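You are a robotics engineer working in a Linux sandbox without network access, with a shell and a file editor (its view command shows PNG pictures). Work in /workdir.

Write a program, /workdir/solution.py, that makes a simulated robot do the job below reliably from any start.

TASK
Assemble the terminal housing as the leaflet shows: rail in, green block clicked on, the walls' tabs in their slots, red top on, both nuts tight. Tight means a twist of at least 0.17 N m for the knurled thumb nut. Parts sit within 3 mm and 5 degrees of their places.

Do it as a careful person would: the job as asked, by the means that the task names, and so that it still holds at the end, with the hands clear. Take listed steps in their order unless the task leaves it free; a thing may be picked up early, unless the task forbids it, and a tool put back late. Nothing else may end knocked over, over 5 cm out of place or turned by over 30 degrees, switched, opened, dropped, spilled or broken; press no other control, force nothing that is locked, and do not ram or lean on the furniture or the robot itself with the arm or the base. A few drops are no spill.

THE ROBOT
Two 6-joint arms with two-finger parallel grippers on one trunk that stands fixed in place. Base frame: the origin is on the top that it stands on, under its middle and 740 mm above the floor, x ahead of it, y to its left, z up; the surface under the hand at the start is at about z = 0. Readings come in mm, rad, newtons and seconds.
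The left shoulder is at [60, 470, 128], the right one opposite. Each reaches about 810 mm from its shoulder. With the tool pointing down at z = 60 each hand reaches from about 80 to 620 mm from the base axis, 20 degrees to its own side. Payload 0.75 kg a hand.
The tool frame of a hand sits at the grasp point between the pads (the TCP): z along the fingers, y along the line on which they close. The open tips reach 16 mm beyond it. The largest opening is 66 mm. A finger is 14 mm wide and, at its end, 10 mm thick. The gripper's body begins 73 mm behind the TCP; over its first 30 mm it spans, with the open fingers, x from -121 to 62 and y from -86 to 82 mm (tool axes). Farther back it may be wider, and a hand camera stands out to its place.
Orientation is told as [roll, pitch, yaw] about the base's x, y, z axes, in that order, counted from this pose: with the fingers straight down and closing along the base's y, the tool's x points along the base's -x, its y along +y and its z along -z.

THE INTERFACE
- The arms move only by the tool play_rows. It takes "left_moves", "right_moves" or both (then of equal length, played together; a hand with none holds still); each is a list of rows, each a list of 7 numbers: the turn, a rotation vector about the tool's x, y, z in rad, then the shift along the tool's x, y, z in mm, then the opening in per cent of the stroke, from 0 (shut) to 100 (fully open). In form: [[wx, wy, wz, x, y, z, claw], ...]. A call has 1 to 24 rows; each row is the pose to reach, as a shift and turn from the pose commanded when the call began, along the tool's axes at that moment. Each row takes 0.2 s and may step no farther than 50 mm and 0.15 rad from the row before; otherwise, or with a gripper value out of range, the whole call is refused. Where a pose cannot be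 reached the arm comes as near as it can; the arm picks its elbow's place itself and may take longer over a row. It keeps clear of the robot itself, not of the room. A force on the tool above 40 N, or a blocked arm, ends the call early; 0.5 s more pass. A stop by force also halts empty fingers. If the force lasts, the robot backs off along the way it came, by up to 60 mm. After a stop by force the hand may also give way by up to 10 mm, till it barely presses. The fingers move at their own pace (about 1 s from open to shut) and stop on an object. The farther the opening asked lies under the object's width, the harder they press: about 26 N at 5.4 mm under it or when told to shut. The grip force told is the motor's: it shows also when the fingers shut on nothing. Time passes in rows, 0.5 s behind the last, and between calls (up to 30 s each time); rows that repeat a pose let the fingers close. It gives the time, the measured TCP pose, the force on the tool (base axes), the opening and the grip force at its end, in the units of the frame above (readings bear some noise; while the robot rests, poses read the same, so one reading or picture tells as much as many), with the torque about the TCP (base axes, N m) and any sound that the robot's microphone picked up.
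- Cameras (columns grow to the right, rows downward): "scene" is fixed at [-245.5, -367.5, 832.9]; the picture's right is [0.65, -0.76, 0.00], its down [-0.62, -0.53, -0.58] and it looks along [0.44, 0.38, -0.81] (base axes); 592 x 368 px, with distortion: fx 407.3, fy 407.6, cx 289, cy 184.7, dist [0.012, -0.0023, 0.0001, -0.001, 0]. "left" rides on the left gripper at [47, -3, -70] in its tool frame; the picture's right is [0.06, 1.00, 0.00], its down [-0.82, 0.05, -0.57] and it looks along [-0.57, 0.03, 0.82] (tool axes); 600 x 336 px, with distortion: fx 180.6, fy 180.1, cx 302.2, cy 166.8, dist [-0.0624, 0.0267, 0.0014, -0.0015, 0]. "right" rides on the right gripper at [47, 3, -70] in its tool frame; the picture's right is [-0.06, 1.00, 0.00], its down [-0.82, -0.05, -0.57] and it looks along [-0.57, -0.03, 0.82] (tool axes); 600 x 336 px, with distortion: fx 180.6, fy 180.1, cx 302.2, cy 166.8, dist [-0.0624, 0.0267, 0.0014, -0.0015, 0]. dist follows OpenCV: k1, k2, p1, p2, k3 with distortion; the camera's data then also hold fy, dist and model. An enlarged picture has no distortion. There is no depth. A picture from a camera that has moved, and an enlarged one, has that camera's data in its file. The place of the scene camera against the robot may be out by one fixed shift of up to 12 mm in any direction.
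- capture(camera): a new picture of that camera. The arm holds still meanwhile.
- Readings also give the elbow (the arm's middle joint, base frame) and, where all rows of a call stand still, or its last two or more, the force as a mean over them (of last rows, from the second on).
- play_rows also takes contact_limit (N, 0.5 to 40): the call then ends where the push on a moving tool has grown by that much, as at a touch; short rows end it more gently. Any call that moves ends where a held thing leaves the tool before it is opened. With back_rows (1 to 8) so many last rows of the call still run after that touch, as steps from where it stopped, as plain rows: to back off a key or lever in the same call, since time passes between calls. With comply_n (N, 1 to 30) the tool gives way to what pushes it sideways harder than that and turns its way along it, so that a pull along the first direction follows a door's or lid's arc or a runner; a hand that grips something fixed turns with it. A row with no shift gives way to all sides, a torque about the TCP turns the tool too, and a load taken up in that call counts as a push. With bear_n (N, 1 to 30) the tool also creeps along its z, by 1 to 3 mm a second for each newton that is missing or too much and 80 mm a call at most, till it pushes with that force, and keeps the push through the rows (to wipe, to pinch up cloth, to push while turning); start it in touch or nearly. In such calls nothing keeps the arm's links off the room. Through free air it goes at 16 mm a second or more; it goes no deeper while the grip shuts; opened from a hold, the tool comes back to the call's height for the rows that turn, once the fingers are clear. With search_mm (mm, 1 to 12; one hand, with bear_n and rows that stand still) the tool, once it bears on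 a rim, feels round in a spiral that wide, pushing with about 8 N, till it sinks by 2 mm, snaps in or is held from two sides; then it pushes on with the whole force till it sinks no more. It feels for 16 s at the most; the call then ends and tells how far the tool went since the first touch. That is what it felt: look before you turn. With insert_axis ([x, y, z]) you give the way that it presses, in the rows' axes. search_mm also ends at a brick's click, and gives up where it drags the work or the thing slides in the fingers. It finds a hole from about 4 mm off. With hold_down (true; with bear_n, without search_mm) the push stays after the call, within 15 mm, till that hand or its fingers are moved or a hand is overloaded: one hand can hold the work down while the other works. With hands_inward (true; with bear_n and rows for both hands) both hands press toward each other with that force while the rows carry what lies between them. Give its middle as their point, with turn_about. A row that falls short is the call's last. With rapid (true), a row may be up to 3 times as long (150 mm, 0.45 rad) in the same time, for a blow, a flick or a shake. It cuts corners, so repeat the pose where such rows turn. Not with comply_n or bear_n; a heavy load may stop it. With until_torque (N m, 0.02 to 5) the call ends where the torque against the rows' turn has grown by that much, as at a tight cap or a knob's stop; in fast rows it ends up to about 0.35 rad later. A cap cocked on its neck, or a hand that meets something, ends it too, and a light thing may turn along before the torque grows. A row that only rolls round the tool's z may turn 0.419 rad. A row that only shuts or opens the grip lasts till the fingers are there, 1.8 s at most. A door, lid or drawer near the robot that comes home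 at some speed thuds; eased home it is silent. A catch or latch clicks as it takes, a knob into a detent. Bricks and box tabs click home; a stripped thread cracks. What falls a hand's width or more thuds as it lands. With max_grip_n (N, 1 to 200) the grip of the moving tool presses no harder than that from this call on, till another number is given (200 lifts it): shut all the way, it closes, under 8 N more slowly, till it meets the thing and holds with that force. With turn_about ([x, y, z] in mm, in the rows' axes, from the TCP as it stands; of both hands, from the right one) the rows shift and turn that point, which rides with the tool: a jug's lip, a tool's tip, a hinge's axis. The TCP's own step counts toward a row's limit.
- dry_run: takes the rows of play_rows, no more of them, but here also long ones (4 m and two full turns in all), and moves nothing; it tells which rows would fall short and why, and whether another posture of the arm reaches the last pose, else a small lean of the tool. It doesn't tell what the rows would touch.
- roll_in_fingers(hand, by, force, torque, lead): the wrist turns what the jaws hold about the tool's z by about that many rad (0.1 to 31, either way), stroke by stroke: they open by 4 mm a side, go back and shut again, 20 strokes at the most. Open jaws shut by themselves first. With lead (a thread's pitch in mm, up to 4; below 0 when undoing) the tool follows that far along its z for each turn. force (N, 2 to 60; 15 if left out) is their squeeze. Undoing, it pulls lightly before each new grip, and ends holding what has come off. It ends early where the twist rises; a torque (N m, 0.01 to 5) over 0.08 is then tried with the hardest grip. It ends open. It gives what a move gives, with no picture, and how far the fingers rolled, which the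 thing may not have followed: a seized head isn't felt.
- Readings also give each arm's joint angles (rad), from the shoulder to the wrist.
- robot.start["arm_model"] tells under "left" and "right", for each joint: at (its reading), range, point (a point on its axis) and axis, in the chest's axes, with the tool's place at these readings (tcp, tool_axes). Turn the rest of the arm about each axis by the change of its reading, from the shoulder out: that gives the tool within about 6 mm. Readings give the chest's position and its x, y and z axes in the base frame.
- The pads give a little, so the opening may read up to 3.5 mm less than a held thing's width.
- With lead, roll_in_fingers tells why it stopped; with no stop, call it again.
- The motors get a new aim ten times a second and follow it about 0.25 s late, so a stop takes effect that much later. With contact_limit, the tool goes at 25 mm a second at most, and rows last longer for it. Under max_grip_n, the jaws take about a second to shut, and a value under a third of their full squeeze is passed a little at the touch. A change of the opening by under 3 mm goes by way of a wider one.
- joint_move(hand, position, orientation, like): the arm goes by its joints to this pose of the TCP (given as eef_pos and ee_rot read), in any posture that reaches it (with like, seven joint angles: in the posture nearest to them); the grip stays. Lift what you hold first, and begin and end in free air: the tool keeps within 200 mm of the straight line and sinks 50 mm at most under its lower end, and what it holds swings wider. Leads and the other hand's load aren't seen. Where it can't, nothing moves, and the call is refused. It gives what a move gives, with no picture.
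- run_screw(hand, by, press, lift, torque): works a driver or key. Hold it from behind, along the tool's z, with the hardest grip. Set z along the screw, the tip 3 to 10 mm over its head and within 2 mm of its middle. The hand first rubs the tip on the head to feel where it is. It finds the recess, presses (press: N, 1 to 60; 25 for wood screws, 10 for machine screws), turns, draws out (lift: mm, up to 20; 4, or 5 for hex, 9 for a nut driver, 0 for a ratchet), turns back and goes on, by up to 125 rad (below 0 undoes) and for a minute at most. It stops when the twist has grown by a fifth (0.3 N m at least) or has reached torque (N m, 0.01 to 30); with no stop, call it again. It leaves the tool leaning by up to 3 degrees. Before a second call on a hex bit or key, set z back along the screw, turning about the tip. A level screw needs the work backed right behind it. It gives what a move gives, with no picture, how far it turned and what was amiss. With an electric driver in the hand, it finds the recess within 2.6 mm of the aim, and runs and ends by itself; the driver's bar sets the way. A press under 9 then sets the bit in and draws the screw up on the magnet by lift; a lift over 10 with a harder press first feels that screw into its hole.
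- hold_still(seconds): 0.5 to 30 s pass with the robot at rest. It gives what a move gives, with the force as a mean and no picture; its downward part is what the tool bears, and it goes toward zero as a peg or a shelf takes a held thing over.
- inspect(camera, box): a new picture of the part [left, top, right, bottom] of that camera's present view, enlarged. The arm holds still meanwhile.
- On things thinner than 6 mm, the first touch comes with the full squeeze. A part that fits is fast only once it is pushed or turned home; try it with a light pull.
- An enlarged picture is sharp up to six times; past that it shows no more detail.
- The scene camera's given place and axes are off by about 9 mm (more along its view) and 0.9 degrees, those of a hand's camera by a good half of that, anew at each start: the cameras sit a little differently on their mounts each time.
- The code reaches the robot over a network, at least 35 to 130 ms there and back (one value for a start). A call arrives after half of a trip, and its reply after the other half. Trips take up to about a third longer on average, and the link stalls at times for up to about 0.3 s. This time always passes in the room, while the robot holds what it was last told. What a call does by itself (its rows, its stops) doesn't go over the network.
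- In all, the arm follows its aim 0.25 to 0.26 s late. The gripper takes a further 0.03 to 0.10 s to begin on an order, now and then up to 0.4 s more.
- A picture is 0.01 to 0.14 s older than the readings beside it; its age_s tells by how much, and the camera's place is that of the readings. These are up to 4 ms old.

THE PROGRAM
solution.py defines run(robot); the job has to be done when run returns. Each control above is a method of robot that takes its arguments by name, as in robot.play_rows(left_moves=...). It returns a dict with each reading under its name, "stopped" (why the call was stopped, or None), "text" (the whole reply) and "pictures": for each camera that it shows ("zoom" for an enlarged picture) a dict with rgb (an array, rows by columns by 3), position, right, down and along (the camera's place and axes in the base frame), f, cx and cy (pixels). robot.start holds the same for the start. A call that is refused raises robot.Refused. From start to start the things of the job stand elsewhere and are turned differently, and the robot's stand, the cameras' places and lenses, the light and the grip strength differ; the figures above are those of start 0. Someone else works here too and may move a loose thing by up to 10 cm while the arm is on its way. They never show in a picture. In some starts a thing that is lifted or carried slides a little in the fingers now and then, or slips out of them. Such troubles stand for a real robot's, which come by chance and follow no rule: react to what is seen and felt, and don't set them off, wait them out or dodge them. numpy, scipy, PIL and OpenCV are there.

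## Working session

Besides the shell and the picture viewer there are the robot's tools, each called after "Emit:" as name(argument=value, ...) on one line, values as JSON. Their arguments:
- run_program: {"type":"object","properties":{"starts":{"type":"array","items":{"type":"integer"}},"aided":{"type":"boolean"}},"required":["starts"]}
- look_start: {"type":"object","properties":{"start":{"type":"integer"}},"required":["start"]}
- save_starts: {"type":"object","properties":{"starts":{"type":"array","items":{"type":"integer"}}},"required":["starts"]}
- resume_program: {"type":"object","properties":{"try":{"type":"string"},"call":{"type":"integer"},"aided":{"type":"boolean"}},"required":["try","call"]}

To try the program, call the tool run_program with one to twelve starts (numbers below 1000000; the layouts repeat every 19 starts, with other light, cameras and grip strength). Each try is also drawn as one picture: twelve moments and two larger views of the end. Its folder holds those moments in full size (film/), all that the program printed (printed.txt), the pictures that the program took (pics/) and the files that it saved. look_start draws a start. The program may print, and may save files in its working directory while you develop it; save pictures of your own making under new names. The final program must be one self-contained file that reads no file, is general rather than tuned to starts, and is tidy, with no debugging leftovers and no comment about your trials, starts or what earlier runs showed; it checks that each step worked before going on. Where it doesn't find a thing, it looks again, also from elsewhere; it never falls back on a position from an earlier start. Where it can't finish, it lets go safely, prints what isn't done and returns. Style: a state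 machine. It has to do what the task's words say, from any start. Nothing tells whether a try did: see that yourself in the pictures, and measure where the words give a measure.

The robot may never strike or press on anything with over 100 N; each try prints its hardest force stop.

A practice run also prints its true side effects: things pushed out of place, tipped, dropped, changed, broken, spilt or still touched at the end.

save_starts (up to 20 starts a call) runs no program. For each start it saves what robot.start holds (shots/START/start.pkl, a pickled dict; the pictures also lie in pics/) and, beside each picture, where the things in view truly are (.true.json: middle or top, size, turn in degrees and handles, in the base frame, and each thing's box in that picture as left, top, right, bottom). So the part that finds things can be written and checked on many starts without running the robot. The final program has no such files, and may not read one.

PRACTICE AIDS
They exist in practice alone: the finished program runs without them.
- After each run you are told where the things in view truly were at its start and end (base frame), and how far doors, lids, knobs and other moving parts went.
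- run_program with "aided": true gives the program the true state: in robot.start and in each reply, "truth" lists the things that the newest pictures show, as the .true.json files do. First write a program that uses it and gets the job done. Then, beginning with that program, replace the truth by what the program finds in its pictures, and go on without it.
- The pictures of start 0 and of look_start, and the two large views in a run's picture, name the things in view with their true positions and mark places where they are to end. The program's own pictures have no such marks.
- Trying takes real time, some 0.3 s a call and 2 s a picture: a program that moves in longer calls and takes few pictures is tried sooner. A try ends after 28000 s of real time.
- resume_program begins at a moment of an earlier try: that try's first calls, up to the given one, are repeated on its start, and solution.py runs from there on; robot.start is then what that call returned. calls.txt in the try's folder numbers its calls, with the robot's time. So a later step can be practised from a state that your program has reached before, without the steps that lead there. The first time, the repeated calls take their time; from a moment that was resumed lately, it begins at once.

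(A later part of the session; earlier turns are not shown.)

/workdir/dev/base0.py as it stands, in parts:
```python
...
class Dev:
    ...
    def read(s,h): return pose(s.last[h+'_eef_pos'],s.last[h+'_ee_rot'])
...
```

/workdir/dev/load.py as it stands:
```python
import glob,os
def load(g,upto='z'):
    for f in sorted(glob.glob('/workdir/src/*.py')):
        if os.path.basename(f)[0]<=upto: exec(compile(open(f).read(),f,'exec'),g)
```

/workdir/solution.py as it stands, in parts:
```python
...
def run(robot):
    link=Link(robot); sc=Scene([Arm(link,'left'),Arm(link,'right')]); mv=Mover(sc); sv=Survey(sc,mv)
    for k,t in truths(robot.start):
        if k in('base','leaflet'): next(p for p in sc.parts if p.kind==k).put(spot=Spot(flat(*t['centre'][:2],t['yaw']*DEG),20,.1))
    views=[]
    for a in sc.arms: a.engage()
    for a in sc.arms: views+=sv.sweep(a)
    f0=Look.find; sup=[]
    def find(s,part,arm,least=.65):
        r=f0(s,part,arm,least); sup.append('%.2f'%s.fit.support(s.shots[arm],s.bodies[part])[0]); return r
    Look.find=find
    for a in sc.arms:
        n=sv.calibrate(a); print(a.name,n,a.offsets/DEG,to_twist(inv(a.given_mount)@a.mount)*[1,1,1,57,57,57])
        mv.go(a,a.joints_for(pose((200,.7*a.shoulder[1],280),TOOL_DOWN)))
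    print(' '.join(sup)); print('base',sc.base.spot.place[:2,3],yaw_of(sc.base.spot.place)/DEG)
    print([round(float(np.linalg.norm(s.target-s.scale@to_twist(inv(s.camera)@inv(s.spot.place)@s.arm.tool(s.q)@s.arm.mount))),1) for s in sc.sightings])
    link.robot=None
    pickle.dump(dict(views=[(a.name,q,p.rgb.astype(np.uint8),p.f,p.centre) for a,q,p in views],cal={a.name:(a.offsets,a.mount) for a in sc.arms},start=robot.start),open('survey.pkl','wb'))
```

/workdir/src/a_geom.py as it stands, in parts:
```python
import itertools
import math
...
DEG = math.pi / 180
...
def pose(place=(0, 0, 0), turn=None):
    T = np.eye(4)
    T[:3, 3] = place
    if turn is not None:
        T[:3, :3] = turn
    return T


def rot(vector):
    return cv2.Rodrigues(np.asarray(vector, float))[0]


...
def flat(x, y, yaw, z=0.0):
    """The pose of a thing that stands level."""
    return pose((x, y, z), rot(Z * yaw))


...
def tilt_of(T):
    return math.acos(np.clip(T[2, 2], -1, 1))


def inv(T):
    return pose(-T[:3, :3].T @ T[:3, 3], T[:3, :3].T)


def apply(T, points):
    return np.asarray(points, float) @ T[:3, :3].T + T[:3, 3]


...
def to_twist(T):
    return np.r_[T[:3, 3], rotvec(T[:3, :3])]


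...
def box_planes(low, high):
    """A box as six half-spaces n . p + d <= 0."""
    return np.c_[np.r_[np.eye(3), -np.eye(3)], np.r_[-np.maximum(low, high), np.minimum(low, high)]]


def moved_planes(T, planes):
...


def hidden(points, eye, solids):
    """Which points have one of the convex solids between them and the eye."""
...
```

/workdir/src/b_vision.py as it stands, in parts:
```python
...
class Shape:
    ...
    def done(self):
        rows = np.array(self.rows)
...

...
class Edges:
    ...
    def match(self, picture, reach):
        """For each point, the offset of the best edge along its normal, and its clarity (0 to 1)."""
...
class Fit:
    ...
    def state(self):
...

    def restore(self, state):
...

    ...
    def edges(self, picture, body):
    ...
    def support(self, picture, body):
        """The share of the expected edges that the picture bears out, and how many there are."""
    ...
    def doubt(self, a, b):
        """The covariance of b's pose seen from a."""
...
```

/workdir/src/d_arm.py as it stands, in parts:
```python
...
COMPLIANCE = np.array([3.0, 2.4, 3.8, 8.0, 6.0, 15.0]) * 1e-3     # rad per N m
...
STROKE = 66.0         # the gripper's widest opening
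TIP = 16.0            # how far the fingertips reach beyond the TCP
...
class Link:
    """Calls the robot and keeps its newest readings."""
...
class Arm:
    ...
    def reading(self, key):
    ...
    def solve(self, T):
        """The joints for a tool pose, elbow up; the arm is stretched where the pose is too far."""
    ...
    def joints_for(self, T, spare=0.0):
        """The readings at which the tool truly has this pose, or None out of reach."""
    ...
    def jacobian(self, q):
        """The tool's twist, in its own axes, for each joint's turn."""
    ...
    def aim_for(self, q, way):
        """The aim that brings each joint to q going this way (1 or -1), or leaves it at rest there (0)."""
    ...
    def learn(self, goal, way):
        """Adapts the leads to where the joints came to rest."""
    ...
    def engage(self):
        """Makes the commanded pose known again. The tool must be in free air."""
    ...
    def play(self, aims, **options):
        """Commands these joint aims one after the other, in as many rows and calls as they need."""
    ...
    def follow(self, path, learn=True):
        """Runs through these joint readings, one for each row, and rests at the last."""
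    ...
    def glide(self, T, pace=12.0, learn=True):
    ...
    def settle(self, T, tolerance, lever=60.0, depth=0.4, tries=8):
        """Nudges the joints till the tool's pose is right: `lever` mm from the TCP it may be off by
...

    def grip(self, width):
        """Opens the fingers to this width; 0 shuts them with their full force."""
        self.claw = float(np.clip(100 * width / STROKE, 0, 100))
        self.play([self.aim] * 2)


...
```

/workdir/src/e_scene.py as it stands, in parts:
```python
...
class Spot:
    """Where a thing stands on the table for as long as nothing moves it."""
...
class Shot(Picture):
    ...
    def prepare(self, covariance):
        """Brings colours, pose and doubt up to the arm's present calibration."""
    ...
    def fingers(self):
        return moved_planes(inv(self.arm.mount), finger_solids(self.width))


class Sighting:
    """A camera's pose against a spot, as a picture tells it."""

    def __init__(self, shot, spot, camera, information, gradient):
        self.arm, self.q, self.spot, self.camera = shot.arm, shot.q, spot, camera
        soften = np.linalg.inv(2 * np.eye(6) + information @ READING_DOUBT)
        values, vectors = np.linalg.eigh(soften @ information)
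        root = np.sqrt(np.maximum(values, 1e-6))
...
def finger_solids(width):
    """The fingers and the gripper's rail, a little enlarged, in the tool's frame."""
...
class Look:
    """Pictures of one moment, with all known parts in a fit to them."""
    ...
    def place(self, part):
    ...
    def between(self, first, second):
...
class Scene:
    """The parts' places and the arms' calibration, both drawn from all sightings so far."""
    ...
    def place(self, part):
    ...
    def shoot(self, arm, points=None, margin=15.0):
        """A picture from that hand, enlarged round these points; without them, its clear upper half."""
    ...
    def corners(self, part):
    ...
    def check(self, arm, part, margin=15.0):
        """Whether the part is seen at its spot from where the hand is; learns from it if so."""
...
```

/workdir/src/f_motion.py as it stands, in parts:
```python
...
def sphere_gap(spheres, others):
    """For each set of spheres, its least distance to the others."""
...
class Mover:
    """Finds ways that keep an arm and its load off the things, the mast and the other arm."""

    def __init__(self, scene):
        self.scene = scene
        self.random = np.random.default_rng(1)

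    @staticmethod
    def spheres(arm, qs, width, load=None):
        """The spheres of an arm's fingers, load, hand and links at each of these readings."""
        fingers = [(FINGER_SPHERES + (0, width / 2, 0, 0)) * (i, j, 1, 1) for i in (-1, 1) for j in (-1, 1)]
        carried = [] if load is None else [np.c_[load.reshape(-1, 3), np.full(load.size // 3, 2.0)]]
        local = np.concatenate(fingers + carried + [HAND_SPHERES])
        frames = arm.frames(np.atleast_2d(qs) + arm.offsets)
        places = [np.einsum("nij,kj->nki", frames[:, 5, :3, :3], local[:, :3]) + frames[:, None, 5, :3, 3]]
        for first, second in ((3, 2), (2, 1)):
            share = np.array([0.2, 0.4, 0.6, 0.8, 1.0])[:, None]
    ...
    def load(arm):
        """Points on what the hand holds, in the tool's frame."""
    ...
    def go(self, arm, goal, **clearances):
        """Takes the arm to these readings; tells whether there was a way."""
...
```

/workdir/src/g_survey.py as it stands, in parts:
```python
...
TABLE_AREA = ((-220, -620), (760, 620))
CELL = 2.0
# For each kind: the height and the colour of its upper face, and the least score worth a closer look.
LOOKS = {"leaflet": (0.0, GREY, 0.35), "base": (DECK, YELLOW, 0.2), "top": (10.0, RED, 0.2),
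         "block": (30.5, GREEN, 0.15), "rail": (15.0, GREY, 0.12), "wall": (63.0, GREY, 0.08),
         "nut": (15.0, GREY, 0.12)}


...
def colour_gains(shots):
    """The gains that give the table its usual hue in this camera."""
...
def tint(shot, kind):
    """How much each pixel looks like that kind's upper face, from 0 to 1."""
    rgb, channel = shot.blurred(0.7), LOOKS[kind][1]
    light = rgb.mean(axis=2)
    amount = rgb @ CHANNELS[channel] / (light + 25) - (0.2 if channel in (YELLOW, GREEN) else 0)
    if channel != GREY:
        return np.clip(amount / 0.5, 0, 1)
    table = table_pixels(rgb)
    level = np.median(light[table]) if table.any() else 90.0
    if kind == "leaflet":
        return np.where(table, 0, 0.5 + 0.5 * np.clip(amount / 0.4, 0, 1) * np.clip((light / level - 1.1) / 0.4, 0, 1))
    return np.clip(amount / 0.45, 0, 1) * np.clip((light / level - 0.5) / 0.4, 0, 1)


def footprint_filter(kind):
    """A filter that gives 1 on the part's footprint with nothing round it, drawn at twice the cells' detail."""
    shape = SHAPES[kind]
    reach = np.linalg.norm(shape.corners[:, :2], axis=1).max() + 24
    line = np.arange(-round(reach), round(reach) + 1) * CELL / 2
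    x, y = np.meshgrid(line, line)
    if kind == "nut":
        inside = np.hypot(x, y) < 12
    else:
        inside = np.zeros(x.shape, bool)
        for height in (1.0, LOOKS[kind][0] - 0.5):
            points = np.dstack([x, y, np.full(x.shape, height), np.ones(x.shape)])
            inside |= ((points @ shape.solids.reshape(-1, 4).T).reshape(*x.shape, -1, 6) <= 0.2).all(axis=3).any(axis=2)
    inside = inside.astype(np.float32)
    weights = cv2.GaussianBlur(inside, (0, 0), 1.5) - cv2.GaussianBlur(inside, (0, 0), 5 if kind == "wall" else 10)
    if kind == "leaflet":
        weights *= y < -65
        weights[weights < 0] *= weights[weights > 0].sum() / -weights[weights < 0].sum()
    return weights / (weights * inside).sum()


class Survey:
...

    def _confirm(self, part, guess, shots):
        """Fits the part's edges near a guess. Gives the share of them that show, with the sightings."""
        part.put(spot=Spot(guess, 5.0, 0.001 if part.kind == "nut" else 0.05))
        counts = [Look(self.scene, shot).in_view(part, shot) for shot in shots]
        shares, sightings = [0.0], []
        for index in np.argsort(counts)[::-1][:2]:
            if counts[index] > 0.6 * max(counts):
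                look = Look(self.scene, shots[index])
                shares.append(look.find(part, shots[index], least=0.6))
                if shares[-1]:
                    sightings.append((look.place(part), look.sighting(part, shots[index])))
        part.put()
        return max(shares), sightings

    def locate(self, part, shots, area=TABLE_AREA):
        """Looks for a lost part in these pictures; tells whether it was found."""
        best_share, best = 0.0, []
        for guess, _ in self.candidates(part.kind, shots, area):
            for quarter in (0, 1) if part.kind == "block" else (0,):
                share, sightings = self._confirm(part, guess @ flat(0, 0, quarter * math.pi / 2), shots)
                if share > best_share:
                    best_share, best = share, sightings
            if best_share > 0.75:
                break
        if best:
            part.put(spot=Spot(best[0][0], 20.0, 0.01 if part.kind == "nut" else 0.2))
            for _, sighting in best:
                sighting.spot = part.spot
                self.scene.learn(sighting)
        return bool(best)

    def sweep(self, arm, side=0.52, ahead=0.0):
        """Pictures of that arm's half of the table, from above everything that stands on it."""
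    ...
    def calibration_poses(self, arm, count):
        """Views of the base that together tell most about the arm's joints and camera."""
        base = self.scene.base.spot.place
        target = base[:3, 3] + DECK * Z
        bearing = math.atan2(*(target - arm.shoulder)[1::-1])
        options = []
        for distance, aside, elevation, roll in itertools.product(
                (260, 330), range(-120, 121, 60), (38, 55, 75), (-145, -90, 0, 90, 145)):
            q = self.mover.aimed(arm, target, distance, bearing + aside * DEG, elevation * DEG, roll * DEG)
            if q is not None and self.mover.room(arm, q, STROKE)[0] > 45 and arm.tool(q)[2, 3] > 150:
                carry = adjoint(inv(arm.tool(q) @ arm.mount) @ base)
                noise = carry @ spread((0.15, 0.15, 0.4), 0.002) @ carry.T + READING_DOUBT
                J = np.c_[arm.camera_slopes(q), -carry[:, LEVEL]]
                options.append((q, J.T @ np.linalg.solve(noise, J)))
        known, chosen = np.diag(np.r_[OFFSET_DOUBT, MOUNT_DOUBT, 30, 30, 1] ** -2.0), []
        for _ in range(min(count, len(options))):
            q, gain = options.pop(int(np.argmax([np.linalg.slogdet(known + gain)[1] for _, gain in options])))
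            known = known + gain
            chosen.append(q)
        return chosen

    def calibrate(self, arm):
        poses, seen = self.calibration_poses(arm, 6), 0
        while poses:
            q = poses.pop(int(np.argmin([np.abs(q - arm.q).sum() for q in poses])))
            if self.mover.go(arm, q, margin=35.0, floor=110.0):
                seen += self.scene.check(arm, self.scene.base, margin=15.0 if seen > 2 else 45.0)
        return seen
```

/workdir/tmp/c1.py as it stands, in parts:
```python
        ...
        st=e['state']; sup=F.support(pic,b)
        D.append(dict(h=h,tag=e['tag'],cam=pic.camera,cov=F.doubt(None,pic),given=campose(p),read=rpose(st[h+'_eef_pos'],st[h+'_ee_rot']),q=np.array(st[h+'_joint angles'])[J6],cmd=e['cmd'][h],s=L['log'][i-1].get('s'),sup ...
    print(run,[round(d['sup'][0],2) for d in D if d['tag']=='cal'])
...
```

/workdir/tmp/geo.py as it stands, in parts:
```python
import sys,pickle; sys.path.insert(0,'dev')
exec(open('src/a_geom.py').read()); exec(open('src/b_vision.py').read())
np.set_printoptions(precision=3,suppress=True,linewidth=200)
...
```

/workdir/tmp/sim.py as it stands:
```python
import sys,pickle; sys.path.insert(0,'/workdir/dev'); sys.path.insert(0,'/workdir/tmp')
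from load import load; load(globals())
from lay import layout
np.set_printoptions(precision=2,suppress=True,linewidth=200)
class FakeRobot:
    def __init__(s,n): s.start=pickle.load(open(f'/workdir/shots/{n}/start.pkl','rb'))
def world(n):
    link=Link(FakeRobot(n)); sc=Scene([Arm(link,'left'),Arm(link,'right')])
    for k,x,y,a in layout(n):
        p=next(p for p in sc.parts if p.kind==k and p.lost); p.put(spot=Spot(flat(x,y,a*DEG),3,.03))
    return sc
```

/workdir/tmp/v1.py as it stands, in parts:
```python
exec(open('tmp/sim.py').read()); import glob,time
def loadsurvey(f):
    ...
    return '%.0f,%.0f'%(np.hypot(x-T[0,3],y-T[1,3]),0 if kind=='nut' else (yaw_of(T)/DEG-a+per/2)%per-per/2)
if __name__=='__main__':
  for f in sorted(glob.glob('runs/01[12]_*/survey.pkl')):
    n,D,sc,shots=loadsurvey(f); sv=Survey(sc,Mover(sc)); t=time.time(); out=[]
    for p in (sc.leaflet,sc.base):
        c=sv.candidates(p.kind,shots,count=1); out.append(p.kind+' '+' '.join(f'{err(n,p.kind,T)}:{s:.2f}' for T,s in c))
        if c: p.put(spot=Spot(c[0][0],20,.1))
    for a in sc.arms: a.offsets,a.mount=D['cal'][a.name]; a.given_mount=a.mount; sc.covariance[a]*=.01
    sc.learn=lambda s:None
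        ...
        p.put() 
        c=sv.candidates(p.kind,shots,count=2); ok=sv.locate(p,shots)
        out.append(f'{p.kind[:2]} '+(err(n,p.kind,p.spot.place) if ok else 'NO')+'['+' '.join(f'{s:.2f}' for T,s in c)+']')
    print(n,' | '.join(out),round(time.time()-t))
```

```bash
cd /workdir; python3 - <<'E'
s=open('src/g_survey.py').read()
s=s.replace('''CELL = 2.0
# For each kind: the height and the colour of its upper face, and the least score worth a closer look.
LOOKS = {"leaflet": (0.0, GREY, 0.35), "base": (DECK, YELLOW, 0.2), "top": (10.0, RED, 0.2),
         "block": (30.5, GREEN, 0.15), "rail": (15.0, GREY, 0.12), "wall": (63.0, GREY, 0.08),
         "nut": (15.0, GREY, 0.12)}
''','''# For each kind: height and colour of its upper face, cell size of its plan, and the turns to try in degrees.
Signs = collections.namedtuple("Signs", "height channel cell yaws")
SIGNS = {"leaflet": Signs(0.0, GREY, 6.0, range(0, 360, 3)), "base": Signs(DECK, YELLOW, 4.0, range(0, 180, 5)),
         "top": Signs(10.0, RED, 4.0, range(0, 180, 5)), "block": Signs(30.5, GREEN, 3.0, range(0, 90, 6)),
         "rail": Signs(15.0, GREY, 3.0, range(0, 180, 4)), "wall": Signs(63.0, GREY, 2.5, range(0, 360, 4)),
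         "nut": Signs(15.0, GREY, 2.5, range(1))}
''')
s=s.replace("LOOKS[kind][1]","SIGNS[kind].channel").replace("LOOKS[kind][0]","SIGNS[kind].height")
a=s.index('def footprint_filter'); b=s.index('    def _confirm')
s=s[:a]+'''@functools.cache
def footprint_filters(kind):
    """For each turn, a filter that gives 1 on the part's footprint with nothing round it."""
    shape, signs = SHAPES[kind], SIGNS[kind]
    half = round(np.linalg.norm(shape.corners[:, :2], axis=1).max() / signs.cell) + 9
    line = np.arange(-3 * half, 3 * half + 1) * signs.cell / 3
    x, y = np.meshgrid(line, line)
    inside = np.hypot(x, y) < (12 if kind == "nut" else 0)
    for height in (1.0, signs.height - 0.5):
        points = np.dstack([x, y, np.full(x.shape, height), np.ones(x.shape)])
        for planes in shape.solids:
            inside |= (points @ planes.T <= 0.2).all(axis=2)
    inside = inside.astype(np.float32)
    weights = cv2.GaussianBlur(inside, (0, 0), 2) - cv2.GaussianBlur(inside, (0, 0), 6 if kind == "wall" else 10)
    if kind == "leaflet":
        weights *= y < -60
        weights[weights < 0] *= weights[weights > 0].sum() / -weights[weights < 0].sum()
    weights *= 9 / (weights * inside).sum()
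    turns = [3 * rot(-Z * yaw * DEG)[:2, :2] for yaw in signs.yaws]
    return [cv2.warpAffine(weights, np.c_[turn, 3 * half - turn @ (half, half)], (2 * half + 1,) * 2,
                           flags=cv2.INTER_LINEAR | cv2.WARP_INVERSE_MAP) for turn in turns]


class Survey:
    """Finds the parts: by their footprints in a plan of the table first, then by their edges."""

    def __init__(self, scene, mover):
        self.scene, self.mover = scene, mover

    def _uncovered(self, shot):
        """Which pixels show neither the fingers nor a part that is known."""
        uncovered = shot.past_fingers.copy()
        for part in self.scene.parts:
            if not part.lost:
                seen = apply(inv(shot.camera) @ self.scene.place(part), part.shape.point)
                if (seen[:, 2] > 20).sum() > 2:
                    hull = cv2.convexHull(shot.pixels(seen[seen[:, 2] > 20]).astype(np.int32))
                    cv2.fillConvexPoly(uncovered, hull, 0)
                    cv2.polylines(uncovered, [hull], True, 0, 5)
        return uncovered

    def _plan(self, kind, shots, area):
        """The table from above, as the mean tint of these pictures at the height of the kind's upper face."""
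        signs = SIGNS[kind]
        x, y = np.meshgrid(*(np.arange(low, high, signs.cell) for low, high in zip(*area)))
        points = np.dstack([x, y, np.full(x.shape, signs.height)])
        total, weight = np.zeros(x.shape), np.zeros(x.shape)
        for shot in shots:
            shot.prepare(self.scene.covariance[shot.arm])
            seen = apply(inv(shot.camera), points).astype(np.float32)
            blur = max(0.3 * signs.cell * shot.f / max(shot.camera[2, 3] - signs.height, 50), 0.3)
            layers = np.dstack([cv2.GaussianBlur(tint(shot, kind), (0, 0), blur), self._uncovered(shot)])
            plan = cv2.remap(layers.astype(np.float32), shot.pixels(seen).astype(np.float32), None, cv2.INTER_LINEAR)
            steep = plan[..., 1] * (seen[..., 2] > 20) * (shot.camera[2, 3] ** 2 / (seen ** 2).sum(axis=2)) ** 3
            total, weight = total + plan[..., 0] * steep, weight + steep
        unseen = 0.4 if kind == "leaflet" else 0.0
        return ((total + 1e-5 * unseen) / (weight + 1e-5)).astype(np.float32)

    def candidates(self, kind, shots, area=TABLE_AREA, count=4):
        """The likeliest places of a part of this kind, best first, with their scores."""
        plan, signs = self._plan(kind, shots, area), SIGNS[kind]
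        best, best_yaw = np.full(plan.shape, -1, np.float32), np.zeros(plan.shape)
        for yaw, kernel in zip(signs.yaws, footprint_filters(kind)):
            score = cv2.filter2D(plan, -1, kernel, borderType=cv2.BORDER_REPLICATE)
            best_yaw[score > best], best = yaw * DEG, np.maximum(best, score)
        found = []
        while len(found) < count and best.max() > 0.22:
            row, column = np.unravel_index(best.argmax(), best.shape)
            found.append((flat(*(area[0] + signs.cell * np.array([column, row])), best_yaw[row, column]), best.max()))
            cv2.circle(best, (int(column), int(row)), 10, -1, -1)
        return found

'''+s[b:]
open('src/g_survey.py','w').write(s)
s=open('src/e_scene.py').read()
s=s.replace('''        return moved_planes(inv(self.arm.mount), finger_solids(self.width))
''','''        return moved_planes(inv(self.arm.mount), finger_solids(self.width))

    @functools.cached_property
    def past_fingers(self):
        """1 in the pixels that look past the hand's own fingers, else 0."""
        pixels = np.dstack(np.meshgrid(*(np.arange(2, n, 5) for n in self.size)))
        rays = np.c_[(pixels.reshape(-1, 2) - self.centre) / self.f, np.ones(pixels.size // 2)]
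        covered = hidden(300 * rays, np.zeros(3), self.fingers()).reshape(pixels.shape[:2]).astype(np.uint8)
        return 1 - cv2.resize(cv2.dilate(covered, np.ones((3, 3))), tuple(self.size), interpolation=cv2.INTER_NEAREST)
''')
open('src/e_scene.py','w').write(s)
s=open('src/a_geom.py').read()
s=s.replace("import itertools","import collections\nimport functools\nimport itertools")
open('src/a_geom.py','w').write(s)
s=open('tmp/v1.py').read()
a=s.index("    for p in (sc.leaflet"); b=s.index("    for a in sc.arms: a.offsets")
s=s[:a]+s[b:]
s=s.replace("c=sv.candidates(p.kind,shots,count=2); ok=sv.locate(p,shots)","c=[]; ok=sv.locate(p,shots)").replace("f'{s:.2f}' for T,s in c","c")
s=s.replace("if __name__=='__main__':","""f0=Look.find
def find(s,part,shot,least=.65):
    st=s.fit.state(); f0(s,part,shot,0); c.append('%.0f'%(100*s.fit.support(shot,s.bodies[part])[0])); s.fit.restore(st); return f0(s,part,shot,least)
if __name__=='__main__':
  Look.find=find""")
open('tmp/v1.py','w').write(s)
E
python3 tmp/v1.py
```

```text
0 ba 6,0[100 99] | le 4,-0[100 100] | ra 7,0[100] | bl 5,1[100 100 57 49] | wa 6,1[96] | wa 4,0[100 100] | to 7,1[99] | nu 7,0[100] | nu 7,0[100] 15
9 ba 2,0[99] | le (-161,-27,88)[100 100] | ra 2,-0[100] | bl 3,0[36 100] | wa 1,-0[87] | wa 2,-0[100 60] | to 3,-0[99] | nu 3,0[100] | nu 3,0[100] 15
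13 ba 2,0[100] | le 3,0[100 100] | ra 2,0[100 97] | bl 1,1[100 42] | wa 1,0[100] | wa 3,0[100 100] | to 3,0[100] | nu 3,0[100] | nu 3,0[100 100] 16
16 ba 1,-0[99 100] | le 3,0[52 50 99 88] | ra 5,0[100 100] | bl 1,0[99 100 55 47] | wa 0,-0[100 100] | wa 1,-0[90 96] | to 1,0[100 99] | nu 1,0[100] | nu 0,0[100 100] 17
22 ba 4,1[100 99] | le 9,-0[100 100] | ra 6,0[100] | bl 4,0[44 42 99 100] | wa 3,0[100] | wa 6,0[100] | to 4,-0[100] | nu 4,0[100] | nu 3,0[100] 15
33 ba 6,0[100] | le 13,0[95 98] | ra 8,0[100] | bl 10,-0[100 100 43 35] | wa 8,1[100 100] | wa 10,1[97] | to 7,0[100 99] | nu 9,0[100 100] | nu 6,0[100 100] 17
45 ba 3,1[99 99] | le 10,1[100 100] | ra 4,2[100] | bl 7,1[53 100] | wa 9,1[100] | wa 5,1[100 100] | to 7,1[99] | nu 9,0[100 100] | nu 8,0[100 100] 15
5 ba 5,-0[98 99] | le 3,-0[100 100] | ra 5,-0[100] | bl 5,0[100 99 52 55] | wa 3,-0[100 98] | wa 4,-0[99] | to 5,0[99] | nu 5,0[100 100] | nu 6,0[100 100] 16
```

```bash
cd /workdir; python3 - <<'E'
s=open('src/g_survey.py').read()
s=s.replace("least=0.6)","least=0.7)").replace("best_share > 0.75","best_share > 0.8")
s=s.replace('''    def _confirm(self, part, guess, shots):
        """Fits the part's edges near a guess. Gives the share of them that show, with the sightings."""
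        part.put(spot=Spot(guess, 5.0, 0.001 if part.kind == "nut" else 0.05))''','''    def _confirm(self, part, guess, shots):
        """Fits the part's edges near a guess. Gives the share of them that show, with the sightings."""
        part.put(spot=Spot(guess, 2 * SIGNS[part.kind].cell, 0.001 if part.kind == "nut" else 0.05))''')
s+='''
    def look_down(self, arm, point, height, floor=40.0, skip=0):
        """A wide picture of the table round a point, from about this height; None where there is no way."""
        bearing = math.atan2(*(point - arm.shoulder)[1::-1])
        views = [self.mover.aimed(arm, point, height / math.sin(elevation * DEG), bearing, elevation * DEG, roll * DEG)
                 for elevation in (85, 72, 60, 48) for roll in (0, 90, -90)]
        views = [q for q in views if q is not None and arm.tool(q)[2, 3] - TIP > floor
                 and self.mover.room(arm, q, STROKE, other_q=False)[0] > 25]
        for q in views[skip:skip + 3]:
            if self.mover.bring(arm, q, floor=floor):
                return self.scene.shoot(arm)
        return None

    def meet_base(self, shots):
        """Finds the base with each hand in turn, which also gives their cameras a first calibration."""
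        scene, base = self.scene, self.scene.base
        for guess, _ in self.candidates("base", shots):
            point, seen = guess[:3, 3], set()
            for arm, skip in itertools.product(scene.arms, (0, 1)):
                shot = self.look_down(arm, point, 410.0, floor=290.0, skip=skip)
                if shot and self.refind(base, [shot], point, 130.0):
                    point = base.spot.place[:3, 3]
                    seen.add(arm)
            if seen:
                return True
        return False

    def refind(self, part, shots, point, radius):
        """Looks for a part round a point; it keeps its spot where it is found there, or is not found at all."""
        before = part.spot
        part.put()
        found = self.locate(part, shots, (point[:2] - radius, point[:2] + radius), before)
        if not found:
            part.put(spot=before)
        return found
'''
s=s.replace("def locate(self, part, shots, area=TABLE_AREA):","def locate(self, part, shots, area=TABLE_AREA, before=None):")
s=s.replace('''            part.put(spot=Spot(best[0][0], 20.0, 0.01 if part.kind == "nut" else 0.2))
            for _, sighting in best:
                sighting.spot = part.spot
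                self.scene.learn(sighting)
''','''            part.put(spot=Spot(best[0][0], 30.0, 0.01 if part.kind == "nut" else 0.3))
            for _, sighting in best:
                sighting.spot = part.spot
                self.scene.learn(sighting)
''')
s=s.replace(", before=None):","):").replace("point[:2] + radius), before)","point[:2] + radius))")
s=s.replace("it keeps its spot where it is found there, or is not found at all","it keeps its old spot where it is not found")
s=s.replace("if self.mover.go(arm, q, margin=35.0, floor=110.0):","if self.mover.bring(arm, q, margin=35.0, floor=110.0):")
s=s.replace("self.mover.room(arm, q, STROKE)[0] > 45","self.mover.room(arm, q, STROKE, other_q=False)[0] > 45")
open('src/g_survey.py','w').write(s)
s=open('src/f_motion.py').read()
s=s.replace('''    @staticmethod
    def aimed(''','''    def rest(self, arm):
        """Takes the arm to its own side, out of the other's way."""
        height = 320.0 if self.scene.leaflet.lost else 250.0
        for x, side in ((290, 0.85), (250, 1.0), (200, 0.7), (250, 1.3)):
            q = arm.joints_for(pose((x, side * arm.shoulder[1], height), TOOL_DOWN))
            if q is not None and self.room(arm, q, arm.width)[0] > 35 and self.go(arm, q, floor=height - 140):
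                return True
        return False

    def bring(self, arm, goal, then=(), **clearances):
        """As go, but first sends the other arm off if it is in the way here or at the readings that follow."""
        other = self.scene.other(arm)
        theirs = self.spheres(other, other.q, other.width, self.load(other))[0]
        if sphere_gap(self.spheres(arm, [goal, *then], arm.width, self.load(arm)), theirs).min() > 35:
            if self.go(arm, goal, **clearances):
                return True
        self.rest(other)
        return self.go(arm, goal, **clearances)

    @staticmethod
    def aimed(''')
open('src/f_motion.py','w').write(s)
s=open('src/d_arm.py').read()
s=s.replace('''    def grip(self, width):''','''    def press(self, T, force, rows=3):
        """Aims at a true pose and, beyond it, pushes down with about this force."""
        goal = self.solve(T) - self.offsets
        torque = self.jacobian(goal)[:3].T @ T[:3, :3].T @ (-force * Z) / 1000
        aim = self.aim_for(goal, np.clip(torque / 0.15, -1, 1)) + COMPLIANCE * torque
        return self.play([*np.linspace(self.aim, aim, rows + 1)[1:], aim, aim])

    def grip(self, width):''')
open('src/d_arm.py','w').write(s)
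E
cat > src/h_plan.py <<'E'
# --------------------------------------------------------------------------- what to hold where

# tip: where the fingertips go on the part; yaws: how the tool may be turned on it;
# width: what the fingers close on; opening: how wide they come and go.
Grasp = collections.namedtuple("Grasp", "tip yaws width opening")
GRASPS = {"rail": Grasp((0, 0, 3.5), (0, 180), 35.0, 50.0),
          "block": Grasp((0, 0, 13), (0, 180, 90, 270), 42.0, 58.0),
          "wall": Grasp((0, -21, 44), (0, 180), 2.0, 18.0),
          "top": Grasp((0, 0, 14.5), (0, 180), 15.5, 32.0),
          "nut": Grasp((0, 0, 4.5), range(0, 360, 30), 23.5, 38.0)}
# Where a part ends on the base, and how far above that it first meets what guides it.
SEATS = {"rail": (flat(0, 0, 0, DECK), 64.0), "block": (flat(0, 0, 0, 26.5), 9.0),
         "wall": (flat(0, -23, 0, 8.0), 8.0), "top": (flat(0, 0, 0, 62.5), 9.5),
         "nut": (flat(STUD_X, 0, 0, 72.5), 7.5)}
HALF_TURN = flat(0, 0, math.pi)
CARRY = 98.0          # a part's underside this high clears everything but the leaflet

# `seat` is None where the part is only brought to `stage`, for a better hold.
Plan = collections.namedtuple("Plan", "cost arm part hold seat stage")


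def raised(T, height):
    return pose(height * Z) @ T


class Planner:
    """Chooses the hand and the hold that bring a part to its seat, by way of the table if need be."""

    def __init__(self, scene, mover):
        self.scene, self.mover = scene, mover

    @staticmethod
    def holds(kind):
        """The part's poses in the tool's frame, each with how far the tool leans."""
        grasp = GRASPS[kind]
        for lean, yaw in itertools.product((0, 14, -14, 28, -28), grasp.yaws):
            tip = np.add(grasp.tip, 7 * abs(math.sin(lean * DEG)) * Z)
            yield inv(pose(tip, rot(Z * yaw * DEG) @ TOOL_DOWN @ rot(Y * lean * DEG)) @ pose(-TIP * Z)), abs(lean)

    def seats(self, kind):
        """The free seats for a part of this kind, in every way that it may be turned."""
        taken = [part.seat[:2, 3] for part in self.scene.parts if part.kind == kind and part.seat is not None]
        seats = [seat for seat in (SEATS[kind][0], HALF_TURN @ SEATS[kind][0])
                 if all(np.linalg.norm(seat[:2, 3] - other) > 20 for other in taken)]
        return [seat @ flat(0, 0, yaw * DEG) for seat in seats for yaw in (range(0, 360, 45) if kind == "nut" else [0])]

    def strain(self, arm, part, place, hold, least_room=1.5):
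        """How awkward it is to come down on a part at this place; infinite where it can't be done."""
        tool = place @ inv(hold)
        qs = [arm.joints_for(raised(tool, s * (CARRY - place[2, 3])), 0.06) for s in (0, 0.3, 1)]
        if any(q is None for q in qs) or np.abs(qs[0] - qs[2]).max() > 1.0:
            return math.inf
        room = self.mover.room(arm, qs, GRASPS[part.kind].opening, ignore=[part], other_q=False).min()
        if room < least_room:
            return math.inf
        return 3 * max(0.0, 1.0 - qs[0][2]) + 0.1 * max(0.0, 12 - room) + 0.1 * abs(qs[0][5])

    def endings(self, part):
        """For each arm and hold, the best seat and what it costs."""
        base, found = self.scene.base.spot.place, []
        for arm, (hold, lean) in itertools.product(self.scene.arms, self.holds(part.kind)):
            if lean <= (0 if part.kind == "nut" else 14):
                cost, seat = min(((self.strain(arm, part, base @ seat, hold, -3.0), seat) for seat in self.seats(part.kind)),
                                 key=lambda option: option[0])
                if cost < math.inf:
                    found.append(Plan(cost + 0.15 * lean, arm, part, hold, seat, None))
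        return found

    def direct(self, part, place, endings):
        plans = [plan._replace(cost=plan.cost + self.strain(plan.arm, part, place, plan.hold)) for plan in endings]
        return min((plan for plan in plans if plan.cost < math.inf), key=lambda plan: plan.cost, default=None)

    def stages(self, part):
        """Free places on the table between the arms, those with most room first."""
        others = [other for other in self.scene.parts if other is not part and other.spot]
        solids = np.concatenate([moved_planes(other.spot.place, [box_planes(*other.shape.corners[[0, -1]])])
                                 for other in others])
        outline = part.shape.point[::8] * (1, 1, 0) + 2 * Z
        found = []
        for x, y, yaw in itertools.product(range(110, 441, 30), range(-210, 211, 30),
                                           [0] if part.kind == "nut" else range(0, 360, 45)):
            place = flat(x, y, yaw * DEG)
            points = apply(place, outline)
            room = min((np.einsum("ki,mji->kmj", points, solids[..., :3]) + solids[..., 3]).max(axis=2).min(),
                       np.linalg.norm(points, axis=1).min() - 60)
            if room > 18:
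                found.append((min(room, 45) - 0.1 * abs(y) - 0.1 * abs(x - 220), place))
        return [place for _, place in sorted(found, key=lambda option: -option[0])]

    def relay(self, part, endings):
        """A plan that brings the part to where a direct plan can take it."""
        starts = [Plan(self.strain(arm, part, part.spot.place, hold) + 0.05 * lean, arm, part, hold, None, None)
                  for arm, (hold, lean) in itertools.product(self.scene.arms, self.holds(part.kind))]
        starts = sorted((plan for plan in starts if plan.cost < math.inf), key=lambda plan: plan.cost)[:8]
        plans = []
        for stage in self.stages(part)[:300] if starts and endings else ():
            first = min((plan._replace(cost=plan.cost + self.strain(plan.arm, part, stage, plan.hold), stage=stage)
                         for plan in starts), key=lambda plan: plan.cost)
            second = self.direct(part, stage, endings) if first.cost < math.inf else None
            if second:
                plans.append(first._replace(cost=first.cost + second.cost + 4))
            if len(plans) == 10:
                break
        return min(plans, key=lambda plan: plan.cost, default=None)

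    def plan(self, parts):
        """The best plan for any one of these parts, or None."""
        endings = {part: self.endings(part) for part in parts}
        plans = [self.direct(part, part.spot.place, endings[part]) for part in parts]
        if not any(plan and plan.cost < 5 for plan in plans):
            plans += [self.relay(part, endings[part]) for part in parts]
        return min(filter(None, plans), key=lambda plan: plan.cost, default=None)

    def watch_poses(self, plan):
        """Readings from which the other hand sees both the base and the part above its seat, best first."""
        scene, holder, watcher = self.scene, plan.arm, self.scene.other(plan.arm)
        base = scene.base.spot.place
        place = raised(base @ plan.seat, SEATS[plan.part.kind][1] + 3)
        tool = place @ inv(plan.hold)
        works = [holder.solve(raised(tool, height)) - holder.offsets for height in (-10, CARRY - place[2, 3])]
        solids = [moved_planes(scene.place(part), part.shape.solids) for part in scene.parts if not (part.lost or part.arm)]
        solids += [moved_planes(place, plan.part.shape.solids), moved_planes(tool, finger_solids(GRASPS[plan.part.kind].width))]
        solids, target = np.concatenate(solids), (base[:3, 3] + place[:3, 3]) / 2 + 15 * Z
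        found = []
        for distance, bearing, elevation in itertools.product((290, 360, 450), range(0, 360, 20), (28, 40)):
            q = self.mover.aimed(watcher, target, distance, bearing * DEG, elevation * DEG)
            if q is None or min(self.mover.room(watcher, q, STROKE, other_q=work)[0] for work in works) < 30:
                continue
            eye, merit = (watcher.tool(q) @ watcher.mount)[:3, 3], elevation ** 0.5 / distance
            for shape, at in ((plan.part.shape, place), (scene.base.shape, base)):
                _, _, probe, facing = shape.facing(apply(inv(at), eye))
                merit *= math.sqrt(shape.weight[facing][~hidden(apply(at, probe[facing]), eye, solids)].sum())
            found.append((merit / (1 + 0.03 * np.abs(q - watcher.q).sum()), q))
        return [q for _, q in sorted(found, key=lambda option: -option[0])]
E
cat > tmp/p1.py <<'E'
exec(open('tmp/sim.py').read()); import time
for n in range(19):
    sc=world(n); mv=Mover(sc); pl=Planner(sc,mv); out=[]; t=time.time()
    for k in ('rail','block','wall','wall','top','nut','nut'):
        for rep in range(3):
            ps=[p for p in sc.parts if p.kind==k and p.spot]
            if not ps: out.append('?'); break
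            P=pl.plan(ps)
            if P is None: out.append(k+':NONE'); break
            lean=180-tilt_of(P.hold)/DEG
            tag=f'{k[:2]}{P.arm.name[0].upper()}{P.cost:.1f}'+(f'/{lean:.0f}' if lean>1 else '')
            if P.seat is None: out.append(tag+'>(%d,%d)'%tuple(P.stage[:2,3])); P.part.put(spot=Spot(P.stage,1,.01))
            else:
                P.part.put(arm=P.arm,hold=P.hold); w=pl.watch_poses(P); out.append(tag+f'w{len(w)}'); P.part.put(seat=P.seat); break
    print(n,' '.join(out),'%.0fs'%(time.time()-t))
E
python3 tmp/p1.py
```

```text
0 raR0.9w27 blR0.1w28 waL1.0w26 waL1.0w27 toR0.1w27 nuR0.8w30 nuR1.2w25 5s
1 raR0.9w28 blL0.1w27 waL1.0w30 waL1.1w27 toR0.1w29 nuL0.8w27 nuR0.9w30 5s
2 raR3.0/14w33 blL0.2w23 waL1.0w23 waL1.2w23 toR2.6/14w33 nuL0.9w22 nuL1.1w25 4s
3 raR1.0w28 blL0.1w30 waL1.0w30 waL1.0w28 toR0.2w28 nuR0.8w27 nuL0.8w27 4s
4 raR1.0w26 blL0.2w27 waL0.9w27 waL1.2w27 toR0.1w26 nuL0.8w30 nuR1.0w28 4s
5 raR1.0w24 blR0.1w23 waL3.1/14w32 waL3.5/14w37 toR0.1w24 nuR0.8w26 nuR0.8w21 4sTraceback (most recent call last):
  File "/workdir/tmp/p1.py", line 8, in <module>
    P=pl.plan(ps)
  File "/workdir/src/h_plan.py", line 111, in plan
    plans += [self.relay(part, endings[part]) for part in parts]
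              ~~~~~~~~~~^^^^^^^^^^^^^^^^^^^^^
  File "/workdir/src/h_plan.py", line 96, in relay
    for stage in self.stages(part)[:300] if starts and endings else ():
                 ~~~~~~~~~~~^^^^^^
  File "/workdir/src/h_plan.py", line 76, in stages
    solids = np.concatenate([moved_planes(other.spot.place, [box_planes(*other.shape.corners[[0, -1]])])
                             ~~~~~~~~~~~~^^^^^^^^^^^^^^^^^^^^^^^^^^^^^^^^^^^^^^^^^^^^^^^^^^^^^^^^^^^^^^^
  File "/workdir/src/a_geom.py", line 90, in moved_planes
    normals = planes[..., :3] @ T[:3, :3].T
              ~~~~~~^^^^^^^^^
TypeError: list indices must be integers or slices, not tuple
```

```bash
cd /workdir; sed -i 's/moved_planes(other.spot.place, \[box_planes(\*other.shape.corners\[\[0, -1\]\])\])/moved_planes(other.spot.place, box_planes(*other.shape.corners[[0, -1]])[None])/' src/h_plan.py; python3 tmp/p1.py | tail -13
```

```text
6 raR5.1>(110,-60) raL1.0w27 blL0.1w27 waL1.1w22 waL1.2w28 toR4.7>(110,-90) toL0.5w27 nuR4.9>(170,-60) nuL0.8w27 nuR5.1>(110,-60) nuL0.8w24 10s
7 raR1.0w30 blL0.1w28 waL0.9w24 waL5.2>(260,30) waR0.9w31 toR0.1w30 nuL0.8w23 nuL1.1w26 4s
8 raR1.0w23 blL2.2/14w34 waL1.1w29 waL3.2/14w35 toR0.2w23 nuR0.8w26 ? 3s
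9 raL1.5w27 blR0.2w23 waR1.0w24 waR1.1w23 toL0.2w27 nuL0.8w30 nuL4.8>(320,0) nuR0.8w26 6s
10 raR1.1w26 blL0.1w26 waL1.0w28 waL1.0w26 toR0.2w27 nuL0.8w30 nuR0.8w28 5s
11 raR1.0w27 blL0.6w24 waL1.0w26 waL1.2w23 toR0.1w28 nuL0.8w25 nuL0.8w24 4s
12 raR1.0w25 blL0.1w25 waL1.0w25 waL1.1w26 toR0.1w26 nuL0.8w29 nuL1.7w24 5s
13 raR5.1>(200,0) raL1.0w22 blL1.5w27 waL1.1w21 waL1.2w20 toR4.3>(170,0) toL0.1w22 nuR4.8>(260,-30) nuL0.8w20 nuR5.5>(230,30) nuL0.8w24 8s
14 raR0.9w26 blL0.2w27 waL0.9w26 waL1.0w26 toR0.1w27 nuR0.8w31 nuL5.9/14>(110,60) nuL0.8w28 6s
15 raR1.1w29 blR0.2w30 waL1.0w24 waL1.2w31 toR0.2w29 nuL0.8w28 nuL5.8/14>(140,-90) nuR0.9w29 7s
16 raR5.0>(170,0) raL0.9w25 blR4.2>(230,0) blL0.1w25 waL1.0w20 waL3.1/14w27 toR4.1>(170,0) toL0.0w25 nuR5.0>(230,30) nuL0.8w21 nuR5.2>(230,30) nuL0.8w22 10s
17 raR1.0w28 blR1.2w30 waL1.0w24 waL1.1w28 toR0.2w28 nuL0.8w28 nuL1.0w23 6s
18 raR0.9w26 blL0.2w26 waL1.0w27 waL1.1w26 toR0.0w26 nuR0.8w31 nuL1.0w28 6s
```

```bash
cd /workdir; cat > src/i_job.py <<'E'
# --------------------------------------------------------------------------- the job

ORDER = ("rail", "block", "wall", "wall", "top", "nut", "nut")


class Setback(Exception):
    """A step did not work out."""


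class State(enum.Enum):
    SURVEY, CHOOSE, FETCH, STAGE, ALIGN, INSERT, TIGHTEN, RELEASE, VERIFY, RECOVER, FINISH, DONE = range(12)


def note(*words):
    pass


class Job:
    def __init__(self, robot):
        link = Link(robot)
        self.scene = Scene([Arm(link, "left"), Arm(link, "right")])
        self.mover = Mover(self.scene)
        self.finder = Survey(self.scene, self.mover)
        self.planner = Planner(self.scene, self.mover)
        self.plan = None
        self.state = State.SURVEY

    def step(self):
        self.state = getattr(self, self.state.name.lower())()

    def survey(self):
        scene, finder = self.scene, self.finder
        shots = []
        for arm in scene.arms:
            arm.engage()
        for arm in scene.arms:
            own = finder.sweep(arm)
            arm.gains = colour_gains(own)
            shots += own
        if not finder.meet_base(shots):
            raise Setback("the base is not to be seen")
        finder.locate(scene.leaflet, shots)
        for arm in scene.arms[::-1]:
            finder.calibrate(arm)
        scene.leaflet.put()
        for part in scene.parts[1:]:
            finder.locate(part, shots)
        return State.CHOOSE

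    def choose(self):
        fitted = sum(part.seat is not None for part in self.scene.parts)
        if fitted == len(ORDER):
            return State.FINISH
        self.plan = self.planner.plan([part for part in self.scene.parts if part.kind == ORDER[fitted] and part.spot])
        return State.FETCH

    def fetch(self):
        scene, arm, part, grasp = self.scene, self.plan.arm, self.plan.part, GRASPS[self.plan.part.kind]

        def tool(height=0.0):
            return raised(part.spot.place @ inv(self.plan.hold), height)

        if not self.mover.bring(arm, arm.joints_for(tool(CARRY)), then=[arm.joints_for(tool())]):
            raise Setback("no way to the part")
        if not scene.check(arm, part, margin=25.0):
            raise Setback("not there")
        low = part.shape.corners[-1, 2] - grasp.tip[2] + 14
        arm.glide(tool(low), 20.0)
        if not scene.check(arm, part):
            raise Setback("not there 2")
        arm.claw = 100 * grasp.opening / STROKE
        arm.grip(grasp.opening)
        arm.glide(tool(), 8.0)
        left = arm.settle(tool(), 1.0, lever=40.0, depth=0.7, tries=3)
        arm.grip(0.0)
        note("grip", left, arm.width, arm.reading("grasp_force"), to_twist(inv(tool()) @ arm.tool()))
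        miss = to_twist(inv(arm.tool() @ self.plan.hold) @ part.spot.place)
        hold, start = self.plan.hold @ pose(miss[:3]), arm.tool()
        hold[1, 3] = self.plan.hold[1, 3]
        part.put(arm=arm, hold=hold)
        arm.glide(raised(start, CARRY), 14.0)
        note("lifted", arm.width)
        return State.STAGE if self.plan.seat is None else State.ALIGN

    def measure(self):
        """Sets the hold anew from pictures of the part and the base. Gives the part's pose on the base."""
        scene, arm, part = self.scene, self.plan.arm, self.plan.part
        points = np.r_[scene.corners(part), scene.corners(scene.base)[::2]]
        watching = scene.shoot(scene.other(arm), points, 10.0)
        own = scene.shoot(arm, points, 10.0)
        look = Look(scene, watching, own)
        shares = [look.find(scene.base, watching), look.find(part, watching)]
        first = look.between(scene.base, part)
        if shares[0]:
            scene.learn(look.sighting(scene.base, watching))
        shares += [look.find(scene.base, own), look.find(part, own)]
        found = look.between(scene.base, part)
        expected = inv(scene.base.spot.place) @ scene.place(part)
        note("measure", shares, to_twist(inv(expected) @ first) * [1, 1, 1, 57, 57, 57], to_twist(inv(first) @ found) * [1, 1, 1, 57, 57, 57],
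             np.sqrt(np.diag(look.fit.doubt(look.bodies[scene.base], look.bodies[part]))) * [1, 1, 1, 57, 57, 57])
        self.look = look
        if not (shares[0] and shares[1]):
            raise Setback("not seen in the hand")
        part.hold = inv(arm.tool()) @ scene.base.spot.place @ found
        return found

    def above_seat(self, height):
        """The tool's pose at which the held part is this far above its seat."""
        return raised(self.scene.base.spot.place @ self.plan.seat, height) @ inv(self.plan.part.hold)

    def height(self):
        return (self.scene.place(self.plan.part)[2, 3] - self.plan.seat[2, 3])

    def align(self):
        scene, arm, part = self.scene, self.plan.arm, self.plan.part
        entry = SEATS[part.kind][1]
        if not self.mover.bring(arm, arm.joints_for(self.above_seat(CARRY - self.plan.seat[2, 3]), -0.04), floor=88.0):
            raise Setback("no way to the base")
        if not any(self.mover.go(scene.other(arm), q, floor=90.0) for q in self.planner.watch_poses(self.plan)[:4]):
            raise Setback("no view")
        self.measure()
        aside = pose(scene.base.spot.place[:3, :3] @ self.plan.seat[:3, :3] @ (-5 * Y * (part.kind == "wall")))
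        if part.kind == "wall":
            arm.glide(aside @ self.above_seat(70), 12.0)
            arm.glide(aside @ self.above_seat(entry + 6), 10.0)
        arm.glide(self.above_seat(entry + 4), 8.0)
        self.measure()
        return State.INSERT

    def insert(self):
        arm, part = self.plan.arm, self.plan.part
        entry = SEATS[part.kind][1]
        left = arm.settle(self.above_seat(entry + 2), 0.55, lever=0.0 if part.kind == "nut" else 50.0, depth=0.2)
        note("settled", left, to_twist(inv(self.above_seat(entry + 2)) @ arm.tool()))
        arm.glide(self.above_seat(entry - 6), 2.5, learn=False)
        note("in", self.height(), to_twist(inv(self.above_seat(0)) @ arm.tool()), arm.reading("wrist_force"))
        if self.height() < entry - 3 and entry > 20:
            arm.glide(self.above_seat(0), 6.0, learn=False)
            note("down", self.height(), to_twist(inv(self.above_seat(0)) @ arm.tool()), arm.reading("wrist_force"))
        for force in (3, 8, 14, 20, 26)[:5 if part.kind == "block" else 2]:
            reply = arm.press(self.above_seat(self.height()), force)
            note("press", force, self.height(), to_twist(inv(self.above_seat(0)) @ arm.tool()), arm.reading("wrist_force"),
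                 [line for line in reply["text"].splitlines() if not line.startswith(("left", "right", "chest", "time"))])
        note("at", to_twist(inv(self.plan.seat) @ self.measure()) * [1, 1, 1, 57, 57, 57])
        return State.TIGHTEN if part.kind == "nut" else State.RELEASE

    def release(self):
        arm, part = self.plan.arm, self.plan.part
        arm.follow([arm.q], learn=False)
        arm.grip(GRASPS[part.kind].opening - (8 if part.kind == "wall" else 0))
        part.put(seat=self.plan.seat)
        arm.glide(raised(arm.tool(), CARRY + TIP + 15 - arm.tool()[2, 3]), 14.0)
        arm.grip(STROKE)
        return State.VERIFY

    def verify(self):
        scene, part = self.scene, self.plan.part
        scene.base.put(spot=Spot(scene.base.spot.place, 3.0, 0.03))
        shots = [scene.shoot(arm, np.r_[scene.corners(scene.base), scene.corners(part)]) for arm in scene.arms]
        look = Look(scene, *shots, slack=4.0)
        shares = [look.find(thing, shot) for thing in (scene.base, part) for shot in shots]
        for share, shot in zip(shares, shots):
            if share:
                scene.learn(look.sighting(scene.base, shot))
        self.look = look
        note("verify", shares, to_twist(inv(part.seat) @ look.between(scene.base, part)) * [1, 1, 1, 57, 57, 57],
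             "base moved", to_twist(inv(scene.base.spot.guess) @ scene.base.spot.place)[LEVEL] * [1, 1, 57])
        return State.CHOOSE

    def stage(self):
        raise Setback("stage")

    def tighten(self):
        return State.DONE

    def finish(self):
        return State.DONE
E
sed -i 's/^import functools$/import enum\nimport functools/' src/a_geom.py
cat > build.py <<'E'
import glob
text='\n\n'.join(open(f).read().rstrip('\n')+'\n' for f in sorted(glob.glob('/workdir/src/*.py')))
open('/workdir/dev/prog.py','w').write(text)
E
cat > dev/harness.py <<'E'
import pickle,os,sys,json,time,traceback,numpy as np,cv2
import prog
from prog import *
np.set_printoptions(precision=1,suppress=True,linewidth=220)
CALLS=[0]
class Counting:
    def __init__(s,r): s._r=r; s.start=r.start; s.Refused=r.Refused
    def __getattr__(s,n):
        f=getattr(s._r,n)
        def g(**k):
            CALLS[0]+=1; r=f(**k)
            if 'truth' in r and r['truth']: TRUTH[0]=r['truth']
            return r
        return g
TRUTH=[None]
def fmt(w):
    if isinstance(w,(float,np.floating)): return '%.2f'%w
    if isinstance(w,(list,tuple)): return '['+' '.join(fmt(x) for x in w)+']'
    if isinstance(w,np.ndarray): return '['+' '.join('%.1f'%x for x in w.ravel())+']'
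    return str(w)
LOG=[]
def note(*w):
    line=f'{CALLS[0]} '+' '.join(fmt(x) for x in w); LOG.append(line); open('notes.txt','a').write(line+'\n')
prog.note=note
prog.Link.__getstate__=lambda s:{'readings':{k:v for k,v in s.readings.items() if k!='pictures'}}
def draw(look,name):
    ims=[]
    for pic in look.fit.pictures:
        im=cv2.resize(np.clip(pic.rgb,0,255).astype(np.uint8)[:,:,::-1],None,fx=1.5,fy=1.5,interpolation=cv2.INTER_CUBIC)
        for b in look.fit.bodies:
            if not any(p is pic and x is b for p,x in look.fit.pairs): continue
            E=look.fit.edges(pic,b)
            if not len(E.pixel): continue
            o,c=E.match(pic,2.5)
            for u,oo,cc in zip(E.pixel,o,c):
                cv2.circle(im,tuple(int(x) for x in np.round(((u+.5)*1.5-.5)*16)),14,(0,255,0) if abs(oo)<1 and cc>.3 else (255,0,255),-1,cv2.LINE_AA,4)
        ims.append(im)
    cv2.imwrite(name,np.hstack(ims))
def checkpoint(job):
    look=job.__dict__.pop('look',None)
    if look: draw(look,f'look_{CALLS[0]:03d}.jpg')
    pickle.dump(job,open(f'ck_{CALLS[0]:03d}_{job.state.name}.pkl','wb'))
def start(robot,ck=None):
    r=Counting(robot)
    if ck:
        job=pickle.load(open(ck,'rb')); job.scene.arms[0].link.robot=r; CALLS[0]=int(os.path.basename(ck).split('_')[1])
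        return job
    return Job(r)
def drive(job,until=None):
    try:
        while job.state is not State.DONE:
            job.step(); checkpoint(job)
            p=job.plan
            note('==',job.state.name,*( (p.part.kind,p.arm.name,p.cost,'stage' if p.seat is None else '') if p and job.state is State.FETCH else ()))
            if until and until(job): break
    except Exception:
        note(traceback.format_exc())
        if 'look' in job.__dict__: draw(job.look,f'look_{CALLS[0]:03d}.jpg')
E
cat > solution.py <<'E'
import sys; sys.path.insert(0,'/workdir/dev')
from harness import *
def run(robot):
    drive(start(robot))
E
python3 build.py
```

```text
(no output)
```

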